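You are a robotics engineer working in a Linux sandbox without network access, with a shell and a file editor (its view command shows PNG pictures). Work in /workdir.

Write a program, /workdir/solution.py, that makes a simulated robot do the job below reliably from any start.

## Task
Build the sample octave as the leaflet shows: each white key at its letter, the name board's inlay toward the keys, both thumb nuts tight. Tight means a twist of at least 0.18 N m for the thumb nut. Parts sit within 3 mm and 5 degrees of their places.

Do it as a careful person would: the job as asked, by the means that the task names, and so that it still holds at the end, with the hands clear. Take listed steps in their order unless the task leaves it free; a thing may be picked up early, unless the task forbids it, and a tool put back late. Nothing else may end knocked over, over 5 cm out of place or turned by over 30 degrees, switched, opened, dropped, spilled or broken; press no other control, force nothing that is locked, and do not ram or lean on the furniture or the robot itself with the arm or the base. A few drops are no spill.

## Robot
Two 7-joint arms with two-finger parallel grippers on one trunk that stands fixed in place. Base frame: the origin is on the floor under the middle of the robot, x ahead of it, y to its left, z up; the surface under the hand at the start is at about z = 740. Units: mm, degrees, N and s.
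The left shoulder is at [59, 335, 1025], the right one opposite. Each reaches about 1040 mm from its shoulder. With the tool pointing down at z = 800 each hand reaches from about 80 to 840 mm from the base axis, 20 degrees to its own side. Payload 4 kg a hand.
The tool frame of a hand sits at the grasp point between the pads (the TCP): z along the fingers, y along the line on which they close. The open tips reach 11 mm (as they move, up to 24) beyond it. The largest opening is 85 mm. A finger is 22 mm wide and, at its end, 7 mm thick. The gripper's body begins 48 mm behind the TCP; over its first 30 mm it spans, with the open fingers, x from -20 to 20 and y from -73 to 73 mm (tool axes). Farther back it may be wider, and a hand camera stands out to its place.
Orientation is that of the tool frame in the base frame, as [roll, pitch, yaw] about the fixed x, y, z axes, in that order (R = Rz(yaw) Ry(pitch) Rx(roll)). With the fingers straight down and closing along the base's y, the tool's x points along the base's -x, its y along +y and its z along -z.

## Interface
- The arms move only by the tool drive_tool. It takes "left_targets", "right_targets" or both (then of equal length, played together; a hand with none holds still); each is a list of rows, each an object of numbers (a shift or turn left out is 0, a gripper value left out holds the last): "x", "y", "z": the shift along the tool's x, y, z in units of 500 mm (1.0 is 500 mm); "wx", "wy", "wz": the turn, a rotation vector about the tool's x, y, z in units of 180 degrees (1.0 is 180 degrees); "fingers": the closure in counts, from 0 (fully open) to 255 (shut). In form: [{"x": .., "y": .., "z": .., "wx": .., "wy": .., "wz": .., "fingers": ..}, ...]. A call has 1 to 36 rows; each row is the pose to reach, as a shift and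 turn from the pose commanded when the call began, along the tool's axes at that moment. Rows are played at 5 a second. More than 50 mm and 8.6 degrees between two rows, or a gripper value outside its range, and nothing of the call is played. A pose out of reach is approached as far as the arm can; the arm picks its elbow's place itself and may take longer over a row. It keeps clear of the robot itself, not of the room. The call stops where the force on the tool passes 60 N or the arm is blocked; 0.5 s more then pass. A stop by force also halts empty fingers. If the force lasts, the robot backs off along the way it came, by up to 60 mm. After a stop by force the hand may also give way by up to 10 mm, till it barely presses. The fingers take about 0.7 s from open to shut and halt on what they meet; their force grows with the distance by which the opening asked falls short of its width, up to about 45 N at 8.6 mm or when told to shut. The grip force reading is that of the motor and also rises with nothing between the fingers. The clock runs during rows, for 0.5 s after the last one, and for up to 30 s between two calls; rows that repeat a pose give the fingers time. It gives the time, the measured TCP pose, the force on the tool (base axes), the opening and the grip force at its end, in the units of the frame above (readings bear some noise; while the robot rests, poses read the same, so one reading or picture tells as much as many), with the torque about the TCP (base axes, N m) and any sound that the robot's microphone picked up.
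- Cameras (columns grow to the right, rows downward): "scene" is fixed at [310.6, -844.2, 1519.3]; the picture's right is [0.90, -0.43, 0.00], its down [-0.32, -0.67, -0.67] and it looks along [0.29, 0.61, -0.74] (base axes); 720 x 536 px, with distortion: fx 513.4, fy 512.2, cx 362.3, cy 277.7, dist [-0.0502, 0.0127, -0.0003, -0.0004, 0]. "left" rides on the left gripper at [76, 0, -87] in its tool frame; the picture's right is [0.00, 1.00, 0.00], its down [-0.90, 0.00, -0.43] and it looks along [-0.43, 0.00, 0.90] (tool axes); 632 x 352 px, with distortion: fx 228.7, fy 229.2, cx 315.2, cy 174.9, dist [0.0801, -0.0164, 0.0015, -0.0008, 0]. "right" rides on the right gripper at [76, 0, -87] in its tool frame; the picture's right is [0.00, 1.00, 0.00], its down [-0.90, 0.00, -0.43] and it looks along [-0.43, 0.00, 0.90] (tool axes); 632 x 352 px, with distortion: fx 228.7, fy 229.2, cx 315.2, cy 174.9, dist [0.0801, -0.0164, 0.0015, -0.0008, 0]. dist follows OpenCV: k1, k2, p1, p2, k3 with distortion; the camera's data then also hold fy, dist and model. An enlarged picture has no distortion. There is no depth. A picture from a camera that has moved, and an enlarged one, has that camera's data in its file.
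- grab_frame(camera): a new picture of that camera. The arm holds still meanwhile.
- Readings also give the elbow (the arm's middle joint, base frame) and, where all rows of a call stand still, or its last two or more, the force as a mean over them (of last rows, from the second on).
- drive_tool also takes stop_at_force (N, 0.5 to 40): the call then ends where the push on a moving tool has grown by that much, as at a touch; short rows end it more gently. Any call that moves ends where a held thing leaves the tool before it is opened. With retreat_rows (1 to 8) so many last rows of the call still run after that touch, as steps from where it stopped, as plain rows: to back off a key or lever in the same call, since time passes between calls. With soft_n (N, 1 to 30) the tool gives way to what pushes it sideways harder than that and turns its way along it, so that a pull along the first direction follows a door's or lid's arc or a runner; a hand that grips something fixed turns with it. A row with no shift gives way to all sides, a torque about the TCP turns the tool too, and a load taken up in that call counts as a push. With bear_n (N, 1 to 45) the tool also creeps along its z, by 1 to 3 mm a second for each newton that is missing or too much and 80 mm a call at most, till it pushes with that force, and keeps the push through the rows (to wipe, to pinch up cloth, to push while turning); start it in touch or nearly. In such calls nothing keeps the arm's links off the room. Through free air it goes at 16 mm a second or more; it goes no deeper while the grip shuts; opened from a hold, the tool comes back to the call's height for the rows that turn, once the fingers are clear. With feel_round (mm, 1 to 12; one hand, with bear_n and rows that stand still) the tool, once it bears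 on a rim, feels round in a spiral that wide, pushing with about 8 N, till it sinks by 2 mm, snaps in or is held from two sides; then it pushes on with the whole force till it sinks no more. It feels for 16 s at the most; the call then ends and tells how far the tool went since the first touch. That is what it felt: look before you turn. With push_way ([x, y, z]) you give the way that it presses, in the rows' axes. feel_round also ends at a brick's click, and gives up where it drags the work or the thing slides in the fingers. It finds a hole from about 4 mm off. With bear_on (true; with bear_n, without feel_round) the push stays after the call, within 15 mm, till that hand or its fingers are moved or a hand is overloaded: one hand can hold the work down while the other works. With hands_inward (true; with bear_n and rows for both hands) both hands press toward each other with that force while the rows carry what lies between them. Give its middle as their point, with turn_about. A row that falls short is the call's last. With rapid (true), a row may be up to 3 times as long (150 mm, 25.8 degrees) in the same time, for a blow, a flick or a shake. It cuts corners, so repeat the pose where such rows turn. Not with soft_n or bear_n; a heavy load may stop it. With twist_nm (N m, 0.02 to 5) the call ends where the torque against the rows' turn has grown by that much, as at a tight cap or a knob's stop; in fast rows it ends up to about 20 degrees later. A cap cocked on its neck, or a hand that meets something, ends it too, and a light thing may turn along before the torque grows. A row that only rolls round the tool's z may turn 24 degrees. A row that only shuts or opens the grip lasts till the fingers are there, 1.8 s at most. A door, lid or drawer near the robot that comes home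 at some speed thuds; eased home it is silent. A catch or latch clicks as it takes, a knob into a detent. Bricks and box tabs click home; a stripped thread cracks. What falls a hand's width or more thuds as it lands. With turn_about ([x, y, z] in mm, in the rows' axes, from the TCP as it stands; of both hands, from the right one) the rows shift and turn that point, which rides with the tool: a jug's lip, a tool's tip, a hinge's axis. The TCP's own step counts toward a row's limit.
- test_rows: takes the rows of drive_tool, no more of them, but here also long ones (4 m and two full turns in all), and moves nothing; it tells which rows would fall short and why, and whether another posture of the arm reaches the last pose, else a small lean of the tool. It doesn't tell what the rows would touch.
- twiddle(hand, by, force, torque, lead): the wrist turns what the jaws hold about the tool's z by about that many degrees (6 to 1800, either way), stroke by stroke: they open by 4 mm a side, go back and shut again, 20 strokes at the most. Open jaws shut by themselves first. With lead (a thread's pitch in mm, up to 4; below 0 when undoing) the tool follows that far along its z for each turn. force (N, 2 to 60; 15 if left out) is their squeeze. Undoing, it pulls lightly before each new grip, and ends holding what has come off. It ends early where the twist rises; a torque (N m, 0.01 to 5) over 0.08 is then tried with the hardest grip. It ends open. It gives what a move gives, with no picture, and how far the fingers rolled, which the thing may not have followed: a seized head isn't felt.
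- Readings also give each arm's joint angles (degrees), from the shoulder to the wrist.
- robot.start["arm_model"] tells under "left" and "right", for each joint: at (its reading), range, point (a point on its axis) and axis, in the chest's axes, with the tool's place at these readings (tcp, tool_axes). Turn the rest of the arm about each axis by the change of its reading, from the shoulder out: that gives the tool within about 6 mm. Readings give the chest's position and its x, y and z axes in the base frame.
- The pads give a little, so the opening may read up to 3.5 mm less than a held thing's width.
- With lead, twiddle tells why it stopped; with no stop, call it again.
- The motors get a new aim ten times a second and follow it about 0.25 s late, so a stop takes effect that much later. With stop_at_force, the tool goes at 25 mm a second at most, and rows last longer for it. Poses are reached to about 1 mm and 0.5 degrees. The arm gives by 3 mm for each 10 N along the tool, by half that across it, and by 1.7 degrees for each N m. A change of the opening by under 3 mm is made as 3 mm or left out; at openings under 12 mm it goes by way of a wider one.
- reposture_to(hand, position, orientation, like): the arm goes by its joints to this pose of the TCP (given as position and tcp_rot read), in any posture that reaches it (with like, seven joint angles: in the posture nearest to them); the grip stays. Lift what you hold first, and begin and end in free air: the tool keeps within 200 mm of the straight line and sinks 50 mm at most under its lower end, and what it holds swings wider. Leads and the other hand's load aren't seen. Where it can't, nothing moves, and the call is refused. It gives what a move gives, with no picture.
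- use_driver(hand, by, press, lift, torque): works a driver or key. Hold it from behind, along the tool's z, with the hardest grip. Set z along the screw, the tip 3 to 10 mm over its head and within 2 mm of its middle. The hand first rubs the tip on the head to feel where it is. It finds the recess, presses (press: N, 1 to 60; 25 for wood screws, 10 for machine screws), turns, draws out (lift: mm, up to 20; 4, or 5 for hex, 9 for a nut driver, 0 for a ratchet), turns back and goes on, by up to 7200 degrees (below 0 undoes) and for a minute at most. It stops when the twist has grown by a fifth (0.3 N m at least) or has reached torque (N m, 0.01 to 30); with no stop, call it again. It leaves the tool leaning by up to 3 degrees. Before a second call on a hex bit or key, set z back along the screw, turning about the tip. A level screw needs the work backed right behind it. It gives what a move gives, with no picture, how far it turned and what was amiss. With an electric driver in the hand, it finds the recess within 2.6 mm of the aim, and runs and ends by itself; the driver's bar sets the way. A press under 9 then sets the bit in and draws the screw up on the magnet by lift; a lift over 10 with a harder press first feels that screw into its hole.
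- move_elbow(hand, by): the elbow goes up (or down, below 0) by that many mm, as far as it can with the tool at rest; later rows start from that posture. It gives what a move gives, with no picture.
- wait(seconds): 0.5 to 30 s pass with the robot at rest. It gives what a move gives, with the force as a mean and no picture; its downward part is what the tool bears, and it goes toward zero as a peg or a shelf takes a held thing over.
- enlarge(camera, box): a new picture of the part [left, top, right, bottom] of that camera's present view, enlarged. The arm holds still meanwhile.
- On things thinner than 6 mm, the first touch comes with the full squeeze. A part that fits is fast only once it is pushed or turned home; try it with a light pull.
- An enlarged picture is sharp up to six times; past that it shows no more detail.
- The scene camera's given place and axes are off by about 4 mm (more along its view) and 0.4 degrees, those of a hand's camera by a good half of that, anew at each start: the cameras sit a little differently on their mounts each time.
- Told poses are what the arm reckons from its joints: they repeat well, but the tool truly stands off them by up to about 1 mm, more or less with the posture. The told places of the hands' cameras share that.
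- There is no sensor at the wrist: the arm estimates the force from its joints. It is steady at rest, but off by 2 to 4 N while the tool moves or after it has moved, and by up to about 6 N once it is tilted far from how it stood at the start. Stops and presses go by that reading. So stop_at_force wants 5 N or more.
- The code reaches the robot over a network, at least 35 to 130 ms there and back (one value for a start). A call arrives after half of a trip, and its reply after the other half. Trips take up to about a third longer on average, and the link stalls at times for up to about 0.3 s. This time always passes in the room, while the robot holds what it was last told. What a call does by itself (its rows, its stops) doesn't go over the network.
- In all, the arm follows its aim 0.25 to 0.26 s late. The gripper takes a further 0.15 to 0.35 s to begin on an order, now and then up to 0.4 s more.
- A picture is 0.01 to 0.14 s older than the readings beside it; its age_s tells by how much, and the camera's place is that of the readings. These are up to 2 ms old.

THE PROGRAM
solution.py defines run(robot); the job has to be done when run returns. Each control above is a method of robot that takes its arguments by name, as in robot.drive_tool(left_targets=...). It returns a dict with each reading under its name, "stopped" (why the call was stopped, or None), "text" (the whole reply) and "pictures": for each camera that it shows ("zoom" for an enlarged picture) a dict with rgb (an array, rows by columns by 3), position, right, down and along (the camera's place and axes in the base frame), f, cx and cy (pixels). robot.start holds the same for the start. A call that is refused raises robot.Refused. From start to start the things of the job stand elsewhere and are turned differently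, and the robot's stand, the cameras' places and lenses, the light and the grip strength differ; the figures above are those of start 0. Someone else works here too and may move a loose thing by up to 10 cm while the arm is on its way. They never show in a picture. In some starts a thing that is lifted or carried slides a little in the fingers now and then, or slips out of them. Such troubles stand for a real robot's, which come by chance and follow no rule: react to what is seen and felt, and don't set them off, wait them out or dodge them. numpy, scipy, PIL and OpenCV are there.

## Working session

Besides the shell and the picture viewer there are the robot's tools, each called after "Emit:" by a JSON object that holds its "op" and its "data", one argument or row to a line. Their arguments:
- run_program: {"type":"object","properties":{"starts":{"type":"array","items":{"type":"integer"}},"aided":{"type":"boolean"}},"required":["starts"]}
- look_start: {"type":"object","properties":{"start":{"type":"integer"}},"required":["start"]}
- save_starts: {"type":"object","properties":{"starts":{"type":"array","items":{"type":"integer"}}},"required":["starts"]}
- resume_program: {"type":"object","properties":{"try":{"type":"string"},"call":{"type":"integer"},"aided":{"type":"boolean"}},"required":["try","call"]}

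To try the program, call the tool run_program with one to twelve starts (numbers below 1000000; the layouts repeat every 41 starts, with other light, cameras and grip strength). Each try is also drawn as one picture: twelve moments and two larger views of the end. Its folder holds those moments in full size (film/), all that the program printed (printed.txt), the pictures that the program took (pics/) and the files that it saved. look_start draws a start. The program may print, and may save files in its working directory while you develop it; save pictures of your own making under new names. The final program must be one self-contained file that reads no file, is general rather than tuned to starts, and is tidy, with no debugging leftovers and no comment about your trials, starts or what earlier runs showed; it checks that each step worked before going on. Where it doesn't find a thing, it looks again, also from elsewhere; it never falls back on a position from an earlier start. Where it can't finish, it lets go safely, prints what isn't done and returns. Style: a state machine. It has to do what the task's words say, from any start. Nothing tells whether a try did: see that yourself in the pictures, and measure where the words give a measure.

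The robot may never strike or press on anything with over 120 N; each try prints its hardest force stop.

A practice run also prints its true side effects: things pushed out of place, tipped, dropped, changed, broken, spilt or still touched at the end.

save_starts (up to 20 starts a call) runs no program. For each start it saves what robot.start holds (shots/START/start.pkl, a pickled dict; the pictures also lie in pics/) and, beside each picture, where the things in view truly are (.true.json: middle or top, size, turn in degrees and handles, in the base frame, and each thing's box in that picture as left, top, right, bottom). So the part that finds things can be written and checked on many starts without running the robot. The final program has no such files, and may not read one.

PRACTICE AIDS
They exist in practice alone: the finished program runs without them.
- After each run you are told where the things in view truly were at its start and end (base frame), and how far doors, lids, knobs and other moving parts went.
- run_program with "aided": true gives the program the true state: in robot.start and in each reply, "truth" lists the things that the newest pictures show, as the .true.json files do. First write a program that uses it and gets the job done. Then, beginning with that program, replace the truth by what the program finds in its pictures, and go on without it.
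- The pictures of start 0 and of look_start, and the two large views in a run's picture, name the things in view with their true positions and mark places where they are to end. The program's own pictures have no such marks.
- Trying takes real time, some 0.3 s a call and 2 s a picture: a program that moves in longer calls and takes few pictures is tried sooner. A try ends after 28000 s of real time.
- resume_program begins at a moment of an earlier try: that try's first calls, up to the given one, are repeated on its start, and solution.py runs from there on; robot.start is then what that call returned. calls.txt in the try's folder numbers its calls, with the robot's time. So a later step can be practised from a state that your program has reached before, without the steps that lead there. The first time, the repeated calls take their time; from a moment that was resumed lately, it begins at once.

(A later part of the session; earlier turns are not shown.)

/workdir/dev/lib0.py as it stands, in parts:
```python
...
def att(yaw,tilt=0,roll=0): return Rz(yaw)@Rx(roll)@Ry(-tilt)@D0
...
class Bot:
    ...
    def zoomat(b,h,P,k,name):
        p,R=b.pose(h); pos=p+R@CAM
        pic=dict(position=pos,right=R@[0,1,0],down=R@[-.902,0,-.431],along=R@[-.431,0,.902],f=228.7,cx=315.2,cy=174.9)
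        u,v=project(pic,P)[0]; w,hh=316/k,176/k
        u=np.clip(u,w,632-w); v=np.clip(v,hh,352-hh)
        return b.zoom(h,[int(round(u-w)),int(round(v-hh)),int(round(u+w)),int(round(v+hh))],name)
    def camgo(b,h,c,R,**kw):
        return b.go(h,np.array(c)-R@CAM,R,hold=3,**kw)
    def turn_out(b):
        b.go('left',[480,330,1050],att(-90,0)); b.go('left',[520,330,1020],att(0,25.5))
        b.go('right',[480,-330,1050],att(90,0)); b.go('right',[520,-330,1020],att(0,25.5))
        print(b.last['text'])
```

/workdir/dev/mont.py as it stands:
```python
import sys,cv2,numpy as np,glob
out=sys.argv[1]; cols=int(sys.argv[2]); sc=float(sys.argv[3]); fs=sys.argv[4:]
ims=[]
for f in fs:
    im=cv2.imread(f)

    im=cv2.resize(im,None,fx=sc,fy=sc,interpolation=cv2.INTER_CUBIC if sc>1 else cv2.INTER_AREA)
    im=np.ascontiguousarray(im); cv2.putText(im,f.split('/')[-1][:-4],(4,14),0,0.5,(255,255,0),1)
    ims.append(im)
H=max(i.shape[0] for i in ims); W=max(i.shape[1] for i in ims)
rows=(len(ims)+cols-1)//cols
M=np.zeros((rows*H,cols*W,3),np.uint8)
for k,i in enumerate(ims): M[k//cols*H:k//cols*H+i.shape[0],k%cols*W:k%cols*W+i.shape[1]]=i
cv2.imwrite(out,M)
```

Emit:
{"op": "run_program", "data": {
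  "starts": [0],
  "aided": true
}}

```text
start 0: the program ran to its end; ended at 43 s after 30 calls; force stops 0; side effects: none; picture: runs/006_start0/film.png
truly, at the start (base frame, mm): sample key frame middle [608.0, -74.0, 783.0], turned -89.0 degrees; natural key middle [577.0, 200.0, 755.0], turned -88.0 degrees; sharp key middle [575.0, 135.0, 759.0], turned -92.0 degrees; natural key middle [556.0, -235.0, 755.0], turned -90.0 degrees; sharp key middle [661.0, -272.0, 759.0], turned -89.0 degrees; natural key middle [568.0, -473.0, 755.0], turned -89.0 degrees; natural key middle [648.0, -361.0, 755.0], turned -91.0 degrees; sharp key middle [666.0, 242.0, 759.0], turned -90.0 degrees; natural key middle [637.0, 88.0, 755.0], turned -88.0 degrees; sharp key middle [699.0, -404.0, 759.0], turned -89.0 degrees; natural key middle [644.0, 287.0, 755.0], turned -91.0 degrees; sharp key middle [666.0, 332.0, 759.0], turned -90.0 degrees; natural key middle [655.0, -321.0, 755.0], turned -90.0 degrees; bass key block middle [529.0, 388.0, 784.0], turned -80.0 degrees; treble key block middle [554.0, -525.0, 784.0], turned 90.0 degrees; key slip middle [661.0, 454.0, 757.0], turned -2.0 degrees
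truly, at the end (base frame, mm): sample key frame middle [608.0, -74.0, 783.0], turned -89.0 degrees; natural key middle [577.0, 200.0, 755.0], turned -88.0 degrees; sharp key middle [575.0, 135.0, 759.0], turned -92.0 degrees; natural key middle [556.0, -235.0, 755.0], turned -90.0 degrees; sharp key middle [661.0, -272.0, 759.0], turned -89.0 degrees; natural key middle [568.0, -473.0, 755.0], turned -89.0 degrees; natural key middle [648.0, -361.0, 755.0], turned -91.0 degrees; sharp key middle [666.0, 242.0, 759.0], turned -90.0 degrees; natural key middle [637.0, 88.0, 755.0], turned -88.0 degrees; sharp key middle [699.0, -404.0, 759.0], turned -89.0 degrees; natural key middle [644.0, 287.0, 755.0], turned -91.0 degrees; sharp key middle [666.0, 332.0, 759.0], turned -90.0 degrees; natural key middle [655.0, -321.0, 755.0], turned -90.0 degrees; bass key block middle [529.0, 388.0, 784.0], turned -80.0 degrees; treble key block middle [554.0, -525.0, 784.0], turned 90.0 degrees; key slip middle [661.0, 454.0, 757.0], turned -2.0 degrees
clock: 11.8
left_position: [520.0, 330.1, 1020.1]
left_tcp_rot: [180.0, -25.7, -0.5]
left_ft_force: [2.4, 0.0, -0.9]
left_ft_torque: [0.0, 0.11, -0.22]
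left_width: 85.2
left_grasp_force: 0.0
left_joint angles: [-2.6, 6.4, -2.5, 110.9, -0.1, 37.0, 0.8]
left_elbow: [106.2, 337.9, 1443.0]
right_position: [520.0, -329.5, 1020.4]
right_tcp_rot: [180.0, -25.7, 0.3]
right_ft_force: [-1.5, 0.5, -0.2]
right_ft_torque: [0.02, -0.21, -0.03]
right_width: 85.2
right_grasp_force: 0.0
right_joint angles: [-24.7, 7.9, -27.5, 110.2, 7.0, 37.3, -6.0]
right_elbow: [106.9, -357.9, 1442.0]
right joints allow a turn about the tool's z of: [170.0, -240.0]
chest position: [0.2, 0.1, 1025.0]
chest axes: [[1.0, 0.0, 0.0], [0.0, 1.0, 0.0], [0.0, 0.0, 1.0]]
clock: 42.5
left_position: [520.1, 329.9, 1019.9]
left_tcp_rot: [180.0, -25.7, -0.5]
left_ft_force: [2.9, 1.1, 0.0]
left_mean force: [2.71, 0.98, -0.13]
left_ft_torque: [-0.15, 0.2, -0.33]
left_width: 85.2
left_grasp_force: 0.0
left_joint angles: [-2.6, 6.4, -2.5, 110.9, -0.1, 36.9, 0.7]
left_elbow: [106.1, 337.9, 1443.3]
right_position: [668.7, -206.7, 878.8]
right_tcp_rot: [-142.0, -20.6, -15.4]
right_ft_force: [-0.5, -0.9, -2.1]
right_mean force: [-0.13, -1.24, -1.86]
right_ft_torque: [0.07, -0.23, 0.06]
right_width: 85.2
right_grasp_force: 0.1
right_joint angles: [-42.4, 67.5, -75.1, 97.6, 67.1, 30.9, -56.2]
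right_elbow: [339.1, -598.0, 1191.9]
right joints allow a turn about the tool's z of: [230.0, -240.0]
chest position: [0.2, 0.1, 1025.0]
chest axes: [[1.0, 0.0, 0.0], [0.0, 1.0, 0.0], [0.0, 0.0, 1.0]]
```

```bash
cd /workdir/runs/006_start0; python3 ../../dev/mont.py /tmp/a.png 3 1 f4.png f8.png f11.png f2.png f7.png f10.png f0.png f6.png f9.png
```

```text
(no output)
```

View /tmp/a.png

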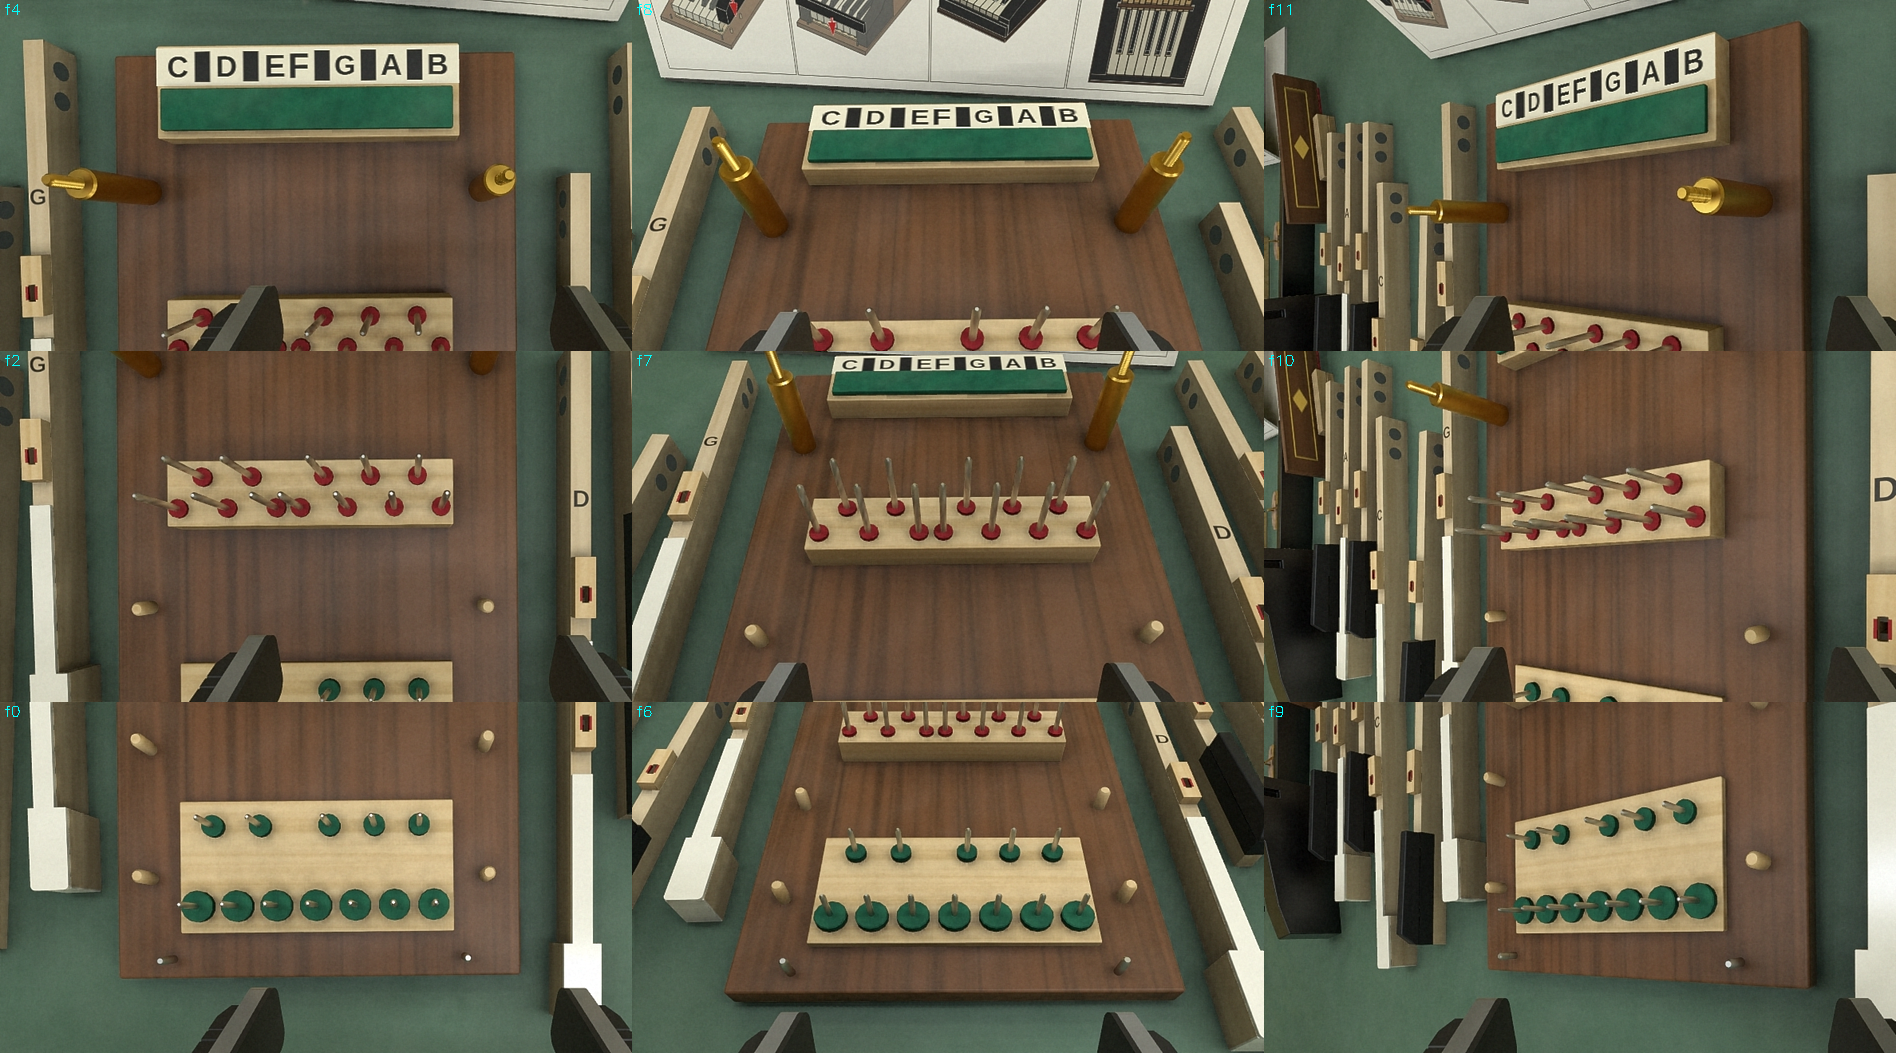

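```bash
cd /workdir; cat > dev/tri.py <<'EOF'
import numpy as np,pickle
def load(run,n): return pickle.load(open(f'/workdir/runs/{run}/{n}.pkl','rb'))
def ray(p,u,v):
    d=p['along']+(u-p['cx'])/p['f']*p['right']+(v-p['cy'])/p['f']*p['down']; return d/np.linalg.norm(d)
def tri(obs):
    A=np.zeros((3,3));b=np.zeros(3)
    for p,u,v in obs:
        d=ray(p,u,v);M=np.eye(3)-np.outer(d,d);A+=M;b+=M@p['position']
    X=np.linalg.solve(A,b)
    e=max(np.linalg.norm(np.cross(X-p['position'],ray(p,u,v))) for p,u,v in obs)
    return X,e
def onz(p,u,v,z):
    d=ray(p,u,v); return p['position']+d*(z-p['position'][2])/d[2]
EOF
cat > /tmp/t.py <<'EOF'
import sys; sys.path.insert(0,'/workdir/dev')
from tri import *
np.set_printoptions(precision=1,suppress=True)
names=[['f4','f8','f11'],['f2','f7','f10'],['f0','f6','f9']]
def ob(x,y): return (load('006_start0',names[int(y//351)][int(x//632)]),x%632,y%351)
a=np.radians(0.7);R=np.array([[np.cos(a),-np.sin(a),0],[np.sin(a),np.cos(a),0],[0,0,1]])
pts={'board FL':[(121,977),(725,993),(1489,968)],'board FR':[(520,974),(1184,991),(1810,986)],
'fr BL':[(181,801),(827,838),(1516,821)],'fr BR':[(453,799),(1079,838),(1721,777)],'fr FR':[(454,930),(1102,941),(1723,931)],'fr FL':[(181,933),(807,942),(1516,933)],
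'slipL':[(160,961),(783,961),(1500,956)],'slipR':[(468,957),(1127,960),(1730,964)],
'dowFL':[(138,876),(778,886)],'dowFR':[(489,873),(1130,885),(1752,860)],'dowBL':[(136,739),(799,792)],'dowBR':[(487,736),(1105,791)],
'bal BL':[(167,461),(814,497)],'bal BR':[(453,459),(1092,496),(1710,460)],'bal FR':[(453,523),(1101,544),(1711,536)],'bal FL':[(167,526),(805,545)],
'redB':[(441,506),(1090,531),(1695,516)],'redC':[(178,508),(818,533)],'redA#':[(417,475),(1058,507),(1673,483)],
'pinB':[(447,491),(1107,482),(1650,510)],'pinA#':[(418,456),(1073,457),(1626,471)],
'grB':[(433,904),(1078,914),(1698,900)],'grA#':[(418,824),(1052,852),(1684,811)],'fpinB':[(436,901),(1087,895),(1658,900)],'fpinA#':[(420,816),(1056,830),(1662,805)],
'studL':[(44,180),(715,140),(1409,211)],'studR':[(510,174),(1187,135),(1682,194)],'postR':[(500,179),(1169,163),(1710,196)],
'label BL':[(156,46),(813,105),(1493,96)],'label BR':[(459,43),(1086,103),(1717,33)],'label FR':[(459,82),(1091,127),(1717,80)],
'felt FR':[(453,127),(1091,158),(1705,132)],'back FR':[(459,135),(1099,165),(1716,142)],'board BR':[(514,52),(1131,121),(1802,22)],
}
for k,v in pts.items():
    X,e=tri([ob(*q) for q in v]); print(k,R.T@(X-[608,-74,740]),round(e,2))
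EOF
python3 /tmp/t.py
```

```text
board FL [-186.8  120.3   13. ] 0.5
board FR [-187.8 -126.8   14. ] 0.97
fr BL [-80.4  78.3  19. ] 0.71
fr BR [-82.3 -85.7  20.5] 0.76
fr FR [-160.6  -85.5   21.1] 0.74
fr FL [-160.    78.3   20.4] 0.78
slipL [-176.    86.1   28.2] 0.7
slipR [-176.6  -92.9   28.5] 0.5
dowFL [-127.    97.9   29.2] 0.15
dowFR [-127.8 -105.4   29. ] 0.67
dowBL [-46.8  99.3  27.9] 0.55
dowBR [ -48.6 -105.5   29.8] 0.06
bal BL [38.6 77.5 33.8] 0.57
bal BR [ 37.4 -86.7  33.5] 0.44
bal FR [  1.3 -86.   32.9] 1.07
bal FL [ 1.1 76.2 36.6] 0.59
redB [ 10.3 -79.6  35.4] 0.86
redC [11.7 71.5 33.7] 0.5
redA# [ 28.7 -65.6  33.9] 0.19
pinB [ 10.4 -78.5  71.5] 1.18
pinA# [ 28.2 -65.   71. ] 0.59
grB [-144.9  -73.3   24.7] 0.45
grA# [-97.4 -65.   23.6] 0.47
fpinB [-146.9  -70.6   51. ] 3.16
fpinA# [-97.9 -64.3  42.5] 1.44
studL [103.3  99.4  84.5] 1.34
studR [ 102.5 -106.2   86.2] 0.4
postR [ 102.8 -106.8   67.2] 0.63
label BL [184.7  82.7  33.2] 1.08
label BR [184.9 -92.1  31.6] 0.88
label FR [162.4 -91.5  31.9] 1.37
felt FR [136.6 -86.6  33.9] 0.87
back FR [132.2 -90.9  32. ] 1.0
board BR [ 186.6 -128.1   14.4] 0.7
```

```bash
cd /workdir; cat > dev/meas.py <<'EOF'
"""offline measuring kit: parametric edge models fitted to several pictures"""
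import numpy as np,pickle,cv2
from scipy.spatial.transform import Rotation as Rot
from scipy.optimize import least_squares
from scipy.ndimage import map_coordinates
np.set_printoptions(precision=2,suppress=True,linewidth=160)
def load(run,n):
    p=pickle.load(open(f'/workdir/runs/{run}/{n}.pkl','rb')); p['name']=n
    p['img']=cv2.GaussianBlur(p['rgb'].astype(np.float32),(0,0),0.7)
    R=np.array([p['right'],p['down'],p['along']]); u,s,v=np.linalg.svd(R); p['R']=u@v
    return p
def cam(p,m=None,j=None):
    C,R=p['position'],p['R']
    if m is not None: C=C+R.T@m[:3]; R=Rot.from_rotvec(np.radians(m[3:6])).as_matrix()@R
    if j is not None: C=C+j[:3]; R=R@Rot.from_rotvec(np.radians(j[3:6])).as_matrix()
    return C,R
def proj(p,c,P):
    q=(np.atleast_2d(P)-c[0])@c[1].T; x=q[:,0]/q[:,2]; y=q[:,1]/q[:,2]
    if 'dist' in p:
        k1,k2,p1,p2,k3=p['dist']; r=x*x+y*y; g=1+k1*r+k2*r*r
        x,y=x*g+2*p1*x*y+p2*(r+2*x*x),y*g+p1*(r+2*y*y)+2*p2*x*y
    return np.stack([p['cx']+p['f']*x,p['cy']+p.get('fy',p['f'])*y],-1)
def seg(a,b,n,out,pol=0):
    a,b=np.array(a,float),np.array(b,float); t=(np.arange(n)+.5)/n; t=.06+.88*t
    return np.hstack([a+np.outer(t,b-a),np.tile((b-a)/np.linalg.norm(b-a),(n,1)),np.tile(out,(n,1)),np.full((n,1),pol)])
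def rect(x0,x1,y0,y1,z,n,pol=0,sides='fblr'):
    o=[]
    if 'f' in sides:o.append(seg([x0,y0,z],[x0,y1,z],n,[-1,0,0],pol))
    if 'b' in sides:o.append(seg([x1,y0,z],[x1,y1,z],n,[1,0,0],pol))
    if 'r' in sides:o.append(seg([x0,y0,z],[x1,y0,z],n,[0,-1,0],pol))
    if 'l' in sides:o.append(seg([x0,y1,z],[x1,y1,z],n,[0,1,0],pol))
    return np.vstack(o)
def circ(x,y,z,r,n,pol=0,C=None,zlow=None):
    a=np.arange(n)*2*np.pi/n; c,s=np.cos(a),np.sin(a); Z=np.full(n,float(z))
    if zlow is not None: Z=np.where((C[0]-x)*c+(C[1]-y)*s>r,zlow,z)
    return np.stack([x+r*c,y+r*s,Z,-s,c,0*a,c,s,0*a,0*a+pol],1)
def cyl(x,y,z0,z1,r,n,C,pol=0):
    d=np.array([C[0]-x,C[1]-y]); D=np.linalg.norm(d); a=np.arctan2(d[1],d[0]); b=np.arccos(min(r/D,1)); o=[]
    for s in(1,-1):
        u=np.array([np.cos(a+s*b),np.sin(a+s*b),0]); q=np.array([x,y,0])+r*u
        o.append(seg(q+[0,0,z0],q+[0,0,z1],n,u,pol))
    return np.vstack(o)
def match(p,c,E,rad,thr=5):
    u=proj(p,c,E[:,:3]); t=proj(p,c,E[:,:3]+.1*E[:,3:6])-u; o=proj(p,c,E[:,:3]+.1*E[:,6:9])-u
    t/=np.linalg.norm(t,axis=1)[:,None]+1e-9; n=np.stack([-t[:,1],t[:,0]],1); n*=np.sign((n*o).sum(1))[:,None]
    s=np.arange(-rad-1,rad+1.01,.5); H,W=p['img'].shape[:2]
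    g=u[:,None,None]+s[None,:,None,None]*n[:,None,None]+np.array([-1,0,1])[None,None,:,None]*t[:,None,None]
    prof=np.stack([map_coordinates(p['img'][:,:,k],[g[...,1],g[...,0]],order=1,mode='nearest').mean(2) for k in range(3)],-1)
    d=prof[:,:-2]-prof[:,2:]; s=s[1:-1]
    m=np.where(E[:,9:10]==0,np.linalg.norm(d,axis=2)/1.7,d.mean(2)*E[:,9:10])
    pk=(m[:,1:-1]>=m[:,:-2])&(m[:,1:-1]>m[:,2:])&(m[:,1:-1]>thr)
    sc=np.where(pk,m[:,1:-1]*np.exp(-.5*(s[1:-1]/(rad*.7))**2),0); k=sc.argmax(1)+1; i=np.arange(len(k))
    a,b_,cc=m[i,k-1],m[i,k],m[i,k+1]; off=s[k]+.25*(a-cc)/(a-2*b_+cc-1e-9)
    ok=(sc.max(1)>0)&(u[:,0]>3)&(u[:,0]<W-4)&(u[:,1]>3)&(u[:,1]<H-4)&(((E[:,:3]-c[0])@c[1][2])>10)
    return u+off[:,None]*n,n,ok
def place(E,R,t):
    return np.hstack([E[:,:3]@R.T+t,E[:,3:6]@R.T,E[:,6:9]@R.T,E[:,9:]])
def draw(p,c,E,sc=2):
    im=cv2.resize(p['rgb'][:,:,::-1],None,fx=sc,fy=sc,interpolation=cv2.INTER_CUBIC)
    for u in proj(p,c,E[:,:3]):
        if abs(u).max()<3000: cv2.circle(im,tuple(np.round(((u+.5)*sc-.5)*16).astype(int)),16,(255,0,255),-1,cv2.LINE_AA,4)
    return im
def fit(pics,model,par,free,rads=(6,4,2.5,2,2),prior={},camf=None):
    """model(par,pic,cam)->world edges"""
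    def unpack(x):
        q=dict(par); q.update(zip(free,x)); return q
    x=np.array([par[k] for k in free],float); x0=x.copy()
    for rad in rads:
        q=unpack(x); M=[]
        for p in pics:
            c=camf(q,p); M.append(match(p,c,model(q,p,c),rad))
        def res(x):
            q=unpack(x); r=[]
            for p,(m,n,ok) in zip(pics,M):
                c=camf(q,p); r.append(((proj(p,c,model(q,p,c)[ok,:3])-m[ok])*n[ok]).sum(1))
            r=np.concatenate(r); k=max(rad/4,.4); r=np.sign(r)*k*np.sqrt(np.log1p((r/k)**2))
            return np.concatenate([r,[(x[i]-x0[i])/prior.get(k,5.)*.5 for i,k in enumerate(free)]])
        o=least_squares(res,x,max_nfev=6); x=o.x
        print('rad',rad,'n',len(o.fun),'med',np.median(abs(o.fun)).round(3))
    sd=np.sqrt(np.diag(np.linalg.inv(o.jac.T@o.jac)))*.4
    return unpack(x),dict(zip(free,sd))
EOF
cat > dev/fitframe.py <<'EOF'
from meas import *
pics=[load('006_start0',f'f{i}') for i in range(12)]+[load('005_start0',n) for n in('top0','top1','ob1','ob2')]
par=dict(X=608,Y=-74,yaw=.7,mx=-3,my=0,mz=0,ax=0,ay=0,az=0,
 fr0=-160.3,fr1=-81,frw=82,frz=20,ba0=1.2,ba1=38,baw=82,baz=33,la0=162.4,la1=185,law=87.5,laz=32,fe0=136.6,fe1=161,few=83,fez=34.5,
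 pitch=13.7,rn=11,rs=29,rr=5.3,rz=35,gn=-145,gs=-97.6,gr=9.8,gsr=6.5,gz=24,gsz=24,bz=14,bl=189,bw=125,
 px=103,py=103,pr=8,pz=67,sr=3,sz=86,d0=-127.5,d1=-47.5,dy=102,dr=4,dz=29,dtr=2.7,sx=-176.4,sy=89.5,spr=2,spz=28.4,pinr=1.7)
NAT=[0,2,4,5,7,9,11];SH=[1,3,6,8,10]
def model(q,p,c):
    g=type('o',(),q); R=Rot.from_euler('z',g.yaw,degrees=True).as_matrix(); t=np.array([g.X,g.Y,740]); C=R.T@(c[0]-t)
    E=[rect(g.fr0,g.fr1,-g.frw,g.frw,g.frz,14,1),rect(g.ba0,g.ba1,-g.baw,g.baw,g.baz,10,1),rect(g.la0,g.la1,-g.law,g.law,g.laz,10,1,'blr'),
       rect(g.fe0,g.fe1,-g.few,g.few,g.fez,10,-1,'b')]
    for i in range(12):
        y=(5.5-i)*g.pitch
        x=g.rn if i in NAT else g.rs
        E.append(circ(x,y,g.rz,g.rr,12,-1,C,g.baz))
        E.append(cyl(x,y,52,68,g.pinr,3,C))
        if i in SH: E.append(circ(g.gs,y,g.gsz,g.gsr,12,-1,C,g.frz))
        else: E.append(circ(g.gn,(3-NAT.index(i))*g.pitch*12/7,g.gz,g.gr,12,-1,C,g.frz))
    for s in(1,-1):
        E+=[cyl(g.px,s*g.py,20,62,g.pr,8,C),circ(g.px,s*g.py,g.pz,g.pr-.5,16,1),cyl(g.px,s*g.py,74,83,g.sr,4,C,1)]
        for x in(g.d0,g.d1): E+=[cyl(x,s*g.dy,16,25,g.dr,4,C,1),circ(x,s*g.dy,g.dz,g.dtr,10,1)]
        E+=[cyl(g.sx,s*g.sy,16,26,g.spr,4,C),circ(g.sx,s*g.sy,g.spz,g.spr-.3,8,1)]
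    E+=[rect(-g.bl,g.bl,-g.bw,g.bw,g.bz-1,20,0,'lrb')]
    return place(np.vstack(E),R,t)
for p in pics:
    for k in range(6): par[f"j{p['name']}{k}"]=0
def camf(q,p): return cam(p,np.array([q[k] for k in('mx','my','mz','ax','ay','az')]),np.array([q[f"j{p['name']}{k}"] for k in range(6)]))
par['mx']=-3.3
prior={k:(.3 if k[-1] in '012' else .05) for k in par if k[0]=='j'}; prior.update(ax=.3,ay=.3,az=.3,bl=.01,bz=.01)
q,sd=fit(pics,model,par,['X','Y','yaw','mx','my','mz','ax','ay','az'],(10,6,4),prior,camf); par.update(q); print({k:round(q[k],2) for k in sd})
q,sd=fit(pics,model,par,list(par),(4,3,2,1.5),prior,camf)
print(' '.join(f'{k}={q[k]:.2f}({sd[k]:.2f})' for k in q if k[0]!='j'))
for p in pics: print(p['name'],np.array([q[f"j{p['name']}{k}"] for k in range(6)]))
pickle.dump(q,open('/tmp/frame.pkl','wb'))
cv2.imwrite('/tmp/a.png',np.vstack([draw(pics[i],camf(q,pics[i]),model(q,pics[i],camf(q,pics[i]))) for i in(6,7)]))
EOF
cd dev; time python3 fitframe.py
```

```text
rad 10 n 5421 med 0.949
rad 6 n 5322 med 0.817
rad 4 n 5193 med 0.725
{'X': np.float64(607.93), 'Y': np.float64(-75.53), 'yaw': np.float64(0.56), 'mx': np.float64(-3.15), 'my': np.float64(-0.21), 'mz': np.float64(-0.99), 'ax': np.float64(0.16), 'ay': np.float64(-0.21), 'az': np.float64(0.06)}
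rad 4 n 5334 med 0.378
rad 3 n 5340 med 0.344
rad 2 n 5232 med 0.301
rad 1.5 n 5040 med 0.264
X=606.96(0.22) Y=-75.17(0.09) yaw=0.55(0.03) mx=-2.47(0.10) my=0.14(0.10) mz=0.26(0.20) ax=0.09(0.02) ay=-0.10(0.02) az=0.03(0.03) fr0=-159.53(0.26) fr1=-80.07(0.21) frw=82.50(0.06) frz=18.55(0.08) ba0=1.92(0.17) ba1=39.78(0.15) baw=82.42(0.06) baz=30.56(0.07) la0=162.18(4.00) la1=186.72(0.11) law=87.60(0.08) laz=30.12(0.12) fe0=136.60(4.00) fe1=161.63(0.12) few=83.02(4.00) fez=32.90(0.16) pitch=13.71(0.01) rn=12.12(0.16) rs=30.03(0.15) rr=5.28(0.02) rz=32.92(0.08) gn=-143.55(0.25) gs=-95.63(0.22) gr=9.22(0.02) gsr=6.16(0.03) gz=23.15(0.10) gsz=22.89(0.11) bz=14.00(0.01) bl=189.00(0.01) bw=123.97(0.09) px=103.76(0.12) py=102.55(0.08) pr=7.78(0.02) pz=65.09(0.10) sr=1.26(0.04) sz=86.00(4.00) d0=-125.69(0.24) d1=-45.95(0.20) dy=102.79(0.07) dr=3.85(0.02) dz=27.73(0.08) dtr=2.90(0.02) sx=-175.49(0.27) sy=89.70(0.08) spr=1.76(0.02) spz=27.72(0.11) pinr=1.76(0.02)
f0 [ 0.34  0.1  -0.02 -0.06  0.06 -0.02]
f1 [ 0.53 -0.01 -0.31 -0.04  0.04 -0.02]
f2 [-0.02  0.75  0.01  0.03  0.02 -0.02]
f3 [ 0.42  0.57 -0.12  0.04 -0.02 -0.03]
f4 [ 0.07  0.43 -0.27  0.01  0.    0.02]
f5 [ 0.31 -0.02 -0.36 -0.01  0.03  0.05]
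f6 [-0.48 -0.09 -0.43 -0.05 -0.09 -0.07]
f7 [-0.77  0.5  -0.59  0.   -0.08  0.04]
f8 [-0.8   0.45 -0.39 -0.01 -0.06  0.1 ]
f9 [ 0.3  -1.01  0.05  0.02  0.05 -0.  ]
f10 [ 0.1  -1.09  0.25  0.08  0.01 -0.01]
f11 [ 0.12 -0.86 -0.25  0.04 -0.06  0.04]
top0 [ 0.17 -0.19 -0.05  0.02  0.02  0.  ]
top1 [ 0.4  -0.06 -0.1   0.05  0.03 -0.03]
ob1 [-0.28 -0.02 -0.48  0.02 -0.06 -0.01]
ob2 [-0.4   0.55 -0.18  0.02 -0.06 -0.02]
real	3m19.946s
user	3m25.631s
sys	0m0.392s
```

View /tmp/a.png

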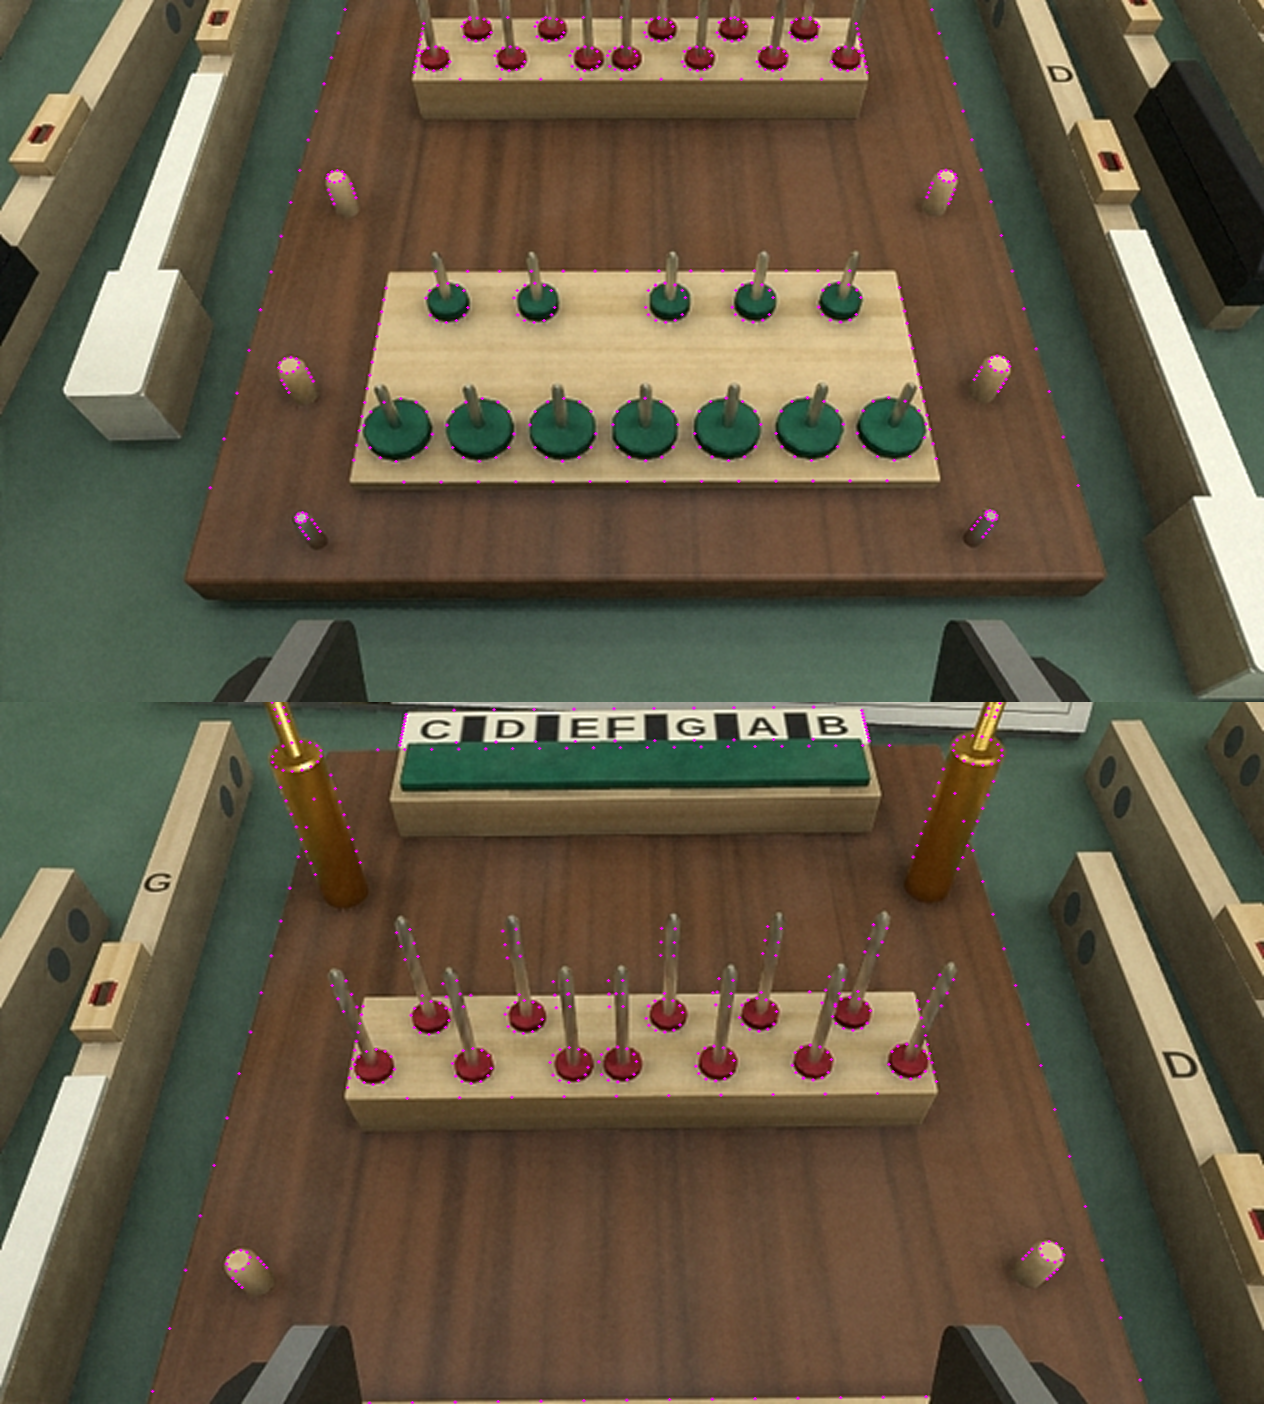

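```bash
cd /workdir; cat >> dev/lib0.py <<'EOF'
    def look(b,h,P,dist,yaw,tilt,roll,k,name):
        R=att(yaw,tilt,roll); al=R@[-.431,0,.902]; dn=R@[-.902,0,-.431]
        d=al-0.12*dn; d/=np.linalg.norm(d)
        b.camgo(h,np.array(P)-d*dist,R)
        b.zoomat(h,P,k,name)
EOF
cat > dev/e1.py <<'EOF'
def run(robot):
    b=Bot(robot)
    b.turn_out()
    V=[(0,20,0),(0,55,0),(0,20,32),(0,20,-32)]
    for n,h,P,d,k in [('ka','right',[540,-300,765],270,2.0),('kb','right',[690,-300,765],270,2.0),('tb','right',[570,-540,780],300,1.6),('nut','right',[720,-500,750],280,2.6),
                      ('bb','left',[530,390,780],300,1.9),('nb','left',[780,400,770],300,1.7),('sl','left',[660,450,760],330,1.6)]:
        for i,v in enumerate(V):
            b.look(h,P,d,*v,k,f'{n}{i}')
EOF
cat dev/lib0.py dev/e1.py > solution.py
```

```text
(no output)
```

Emit:
{"op": "run_program", "data": {
  "starts": [0],
  "aided": true
}}

```text
start 0: the program ran to its end; ended at 95 s after 60 calls; force stops 0; side effects: none; picture: runs/007_start0/film.png
truly, at the start (base frame, mm): sample key frame middle [608.0, -74.0, 783.0], turned -89.0 degrees; natural key middle [577.0, 200.0, 755.0], turned -88.0 degrees; sharp key middle [575.0, 135.0, 759.0], turned -92.0 degrees; natural key middle [556.0, -235.0, 755.0], turned -90.0 degrees; sharp key middle [661.0, -272.0, 759.0], turned -89.0 degrees; natural key middle [568.0, -473.0, 755.0], turned -89.0 degrees; natural key middle [648.0, -361.0, 755.0], turned -91.0 degrees; sharp key middle [666.0, 242.0, 759.0], turned -90.0 degrees; natural key middle [637.0, 88.0, 755.0], turned -88.0 degrees; sharp key middle [699.0, -404.0, 759.0], turned -89.0 degrees; natural key middle [644.0, 287.0, 755.0], turned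 -91.0 degrees; sharp key middle [666.0, 332.0, 759.0], turned -90.0 degrees; natural key middle [655.0, -321.0, 755.0], turned -90.0 degrees; bass key block middle [529.0, 388.0, 784.0], turned -80.0 degrees; treble key block middle [554.0, -525.0, 784.0], turned 90.0 degrees; key slip middle [661.0, 454.0, 757.0], turned -2.0 degrees
truly, at the end (base frame, mm): sample key frame middle [608.0, -74.0, 783.0], turned -89.0 degrees; natural key middle [577.0, 200.0, 755.0], turned -88.0 degrees; sharp key middle [575.0, 135.0, 759.0], turned -92.0 degrees; natural key middle [556.0, -235.0, 755.0], turned -90.0 degrees; sharp key middle [661.0, -272.0, 759.0], turned -89.0 degrees; natural key middle [568.0, -473.0, 755.0], turned -89.0 degrees; natural key middle [648.0, -361.0, 755.0], turned -91.0 degrees; sharp key middle [666.0, 242.0, 759.0], turned -90.0 degrees; natural key middle [637.0, 88.0, 755.0], turned -88.0 degrees; sharp key middle [699.0, -404.0, 759.0], turned -89.0 degrees; natural key middle [644.0, 287.0, 755.0], turned -91.0 degrees; sharp key middle [666.0, 332.0, 759.0], turned -90.0 degrees; natural key middle [655.0, -321.0, 755.0], turned -90.0 degrees; bass key block middle [529.0, 388.0, 784.0], turned -80.0 degrees; treble key block middle [554.0, -525.0, 784.0], turned 90.0 degrees; key slip middle [661.0, 454.0, 757.0], turned -2.0 degrees
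clock: 11.8
left_position: [520.0, 330.1, 1020.1]
left_tcp_rot: [180.0, -25.7, -0.5]
left_ft_force: [2.4, 0.0, -0.9]
left_ft_torque: [0.0, 0.11, -0.22]
left_width: 85.2
left_grasp_force: 0.0
left_joint angles: [-2.6, 6.4, -2.5, 110.9, -0.1, 37.0, 0.8]
left_elbow: [106.2, 337.9, 1443.0]
right_position: [520.0, -329.5, 1020.4]
right_tcp_rot: [180.0, -25.7, 0.3]
right_ft_force: [-1.5, 0.5, -0.2]
right_ft_torque: [0.02, -0.21, -0.03]
right_width: 85.2
right_grasp_force: 0.0
right_joint angles: [-24.7, 7.9, -27.5, 110.2, 7.0, 37.3, -6.0]
right_elbow: [106.9, -357.9, 1442.0]
right joints allow a turn about the tool's z of: [170.0, -240.0]
chest position: [0.2, 0.1, 1025.0]
chest axes: [[1.0, 0.0, 0.0], [0.0, 1.0, 0.0], [0.0, 0.0, 1.0]]
short right [ 407.81931293 -300.          870.43544793] [41.68068707 -0.4        27.36455207] [-47.4, 45.9, -87.9, 145.1, 106.5, 61.4, -112.4] ach, approached as far as the arm can: row 3 (row 3: joint 4 at its end (1 is at the shoulder); short by 10.0 mm and 3.0 degrees)
right joints allow a turn about the tool's z of: [60.0, -300.0]
chest position: [0.2, -0.0, 1025.0]
chest axes: [[1.0, 0.0, 0.0], [0.0, 1.0, 0.0001], [0.0, -0.0001, 1.0]]
short left [380.05763451 390.         909.61235385] [58.04236549  0.3        35.48764615] [-27.4, 2.4, -10.8, 139.2, -61.0, 10.2, 74.6] idth: 85.2
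right_grasp_force: 0.0
right_joint angles: [39.0, 49.8, 54.3, 91.5, 167.5, -32.6, -169.6]
right_elbow: [317.0, -132.1, 1292.7]
left joints allow a turn about the tool's z of: [240.0, -250.0]
chest position: [0.2, 0.1, 1025.0]
chest axes: [[1.0, 0.0, 0.0], [0.0, 1.0, 0.0], [0.0, 0.0, 1.0]]
short left [492.29595609 450.         913.78925977] [12.30404391 -0.4         6.91074023] [10.9, 29.4, 56.4, 145.2, -122.0, 59.1, 145.2] width: 85.2
right_grasp_force: 0.1
right_joint angles: [39.1, 49.8, 54.4, 91.6, 167.3, -32.6, -169.5]
right_elbow: [317.0, -131.0, 1291.9]
left joints allow a turn about the tool's z of: [60.0, -360.0]
chest position: [0.2, 0.1, 1025.0]
chest axes: [[1.0, 0.0, 0.0], [0.0, 1.0, 0.0], [0.0, 0.0, 1.0]]
```

```bash
cd /workdir/runs/007_start0; python3 ../../dev/mont.py /tmp/a.png 3 1 kb0.png kb1.png kb2.png ka0.png ka2.png ka3.png tb0.png tb2.png tb3.png nut0.png nut1.png nut2.png;  python3 ../../dev/mont.py /tmp/b.png 3 1 bb0.png bb2.png bb3.png nb0.png nb2.png nb3.png sl0.png sl2.png sl3.png bb1.png nb1.png sl1.png
```

```text
(no output)
```

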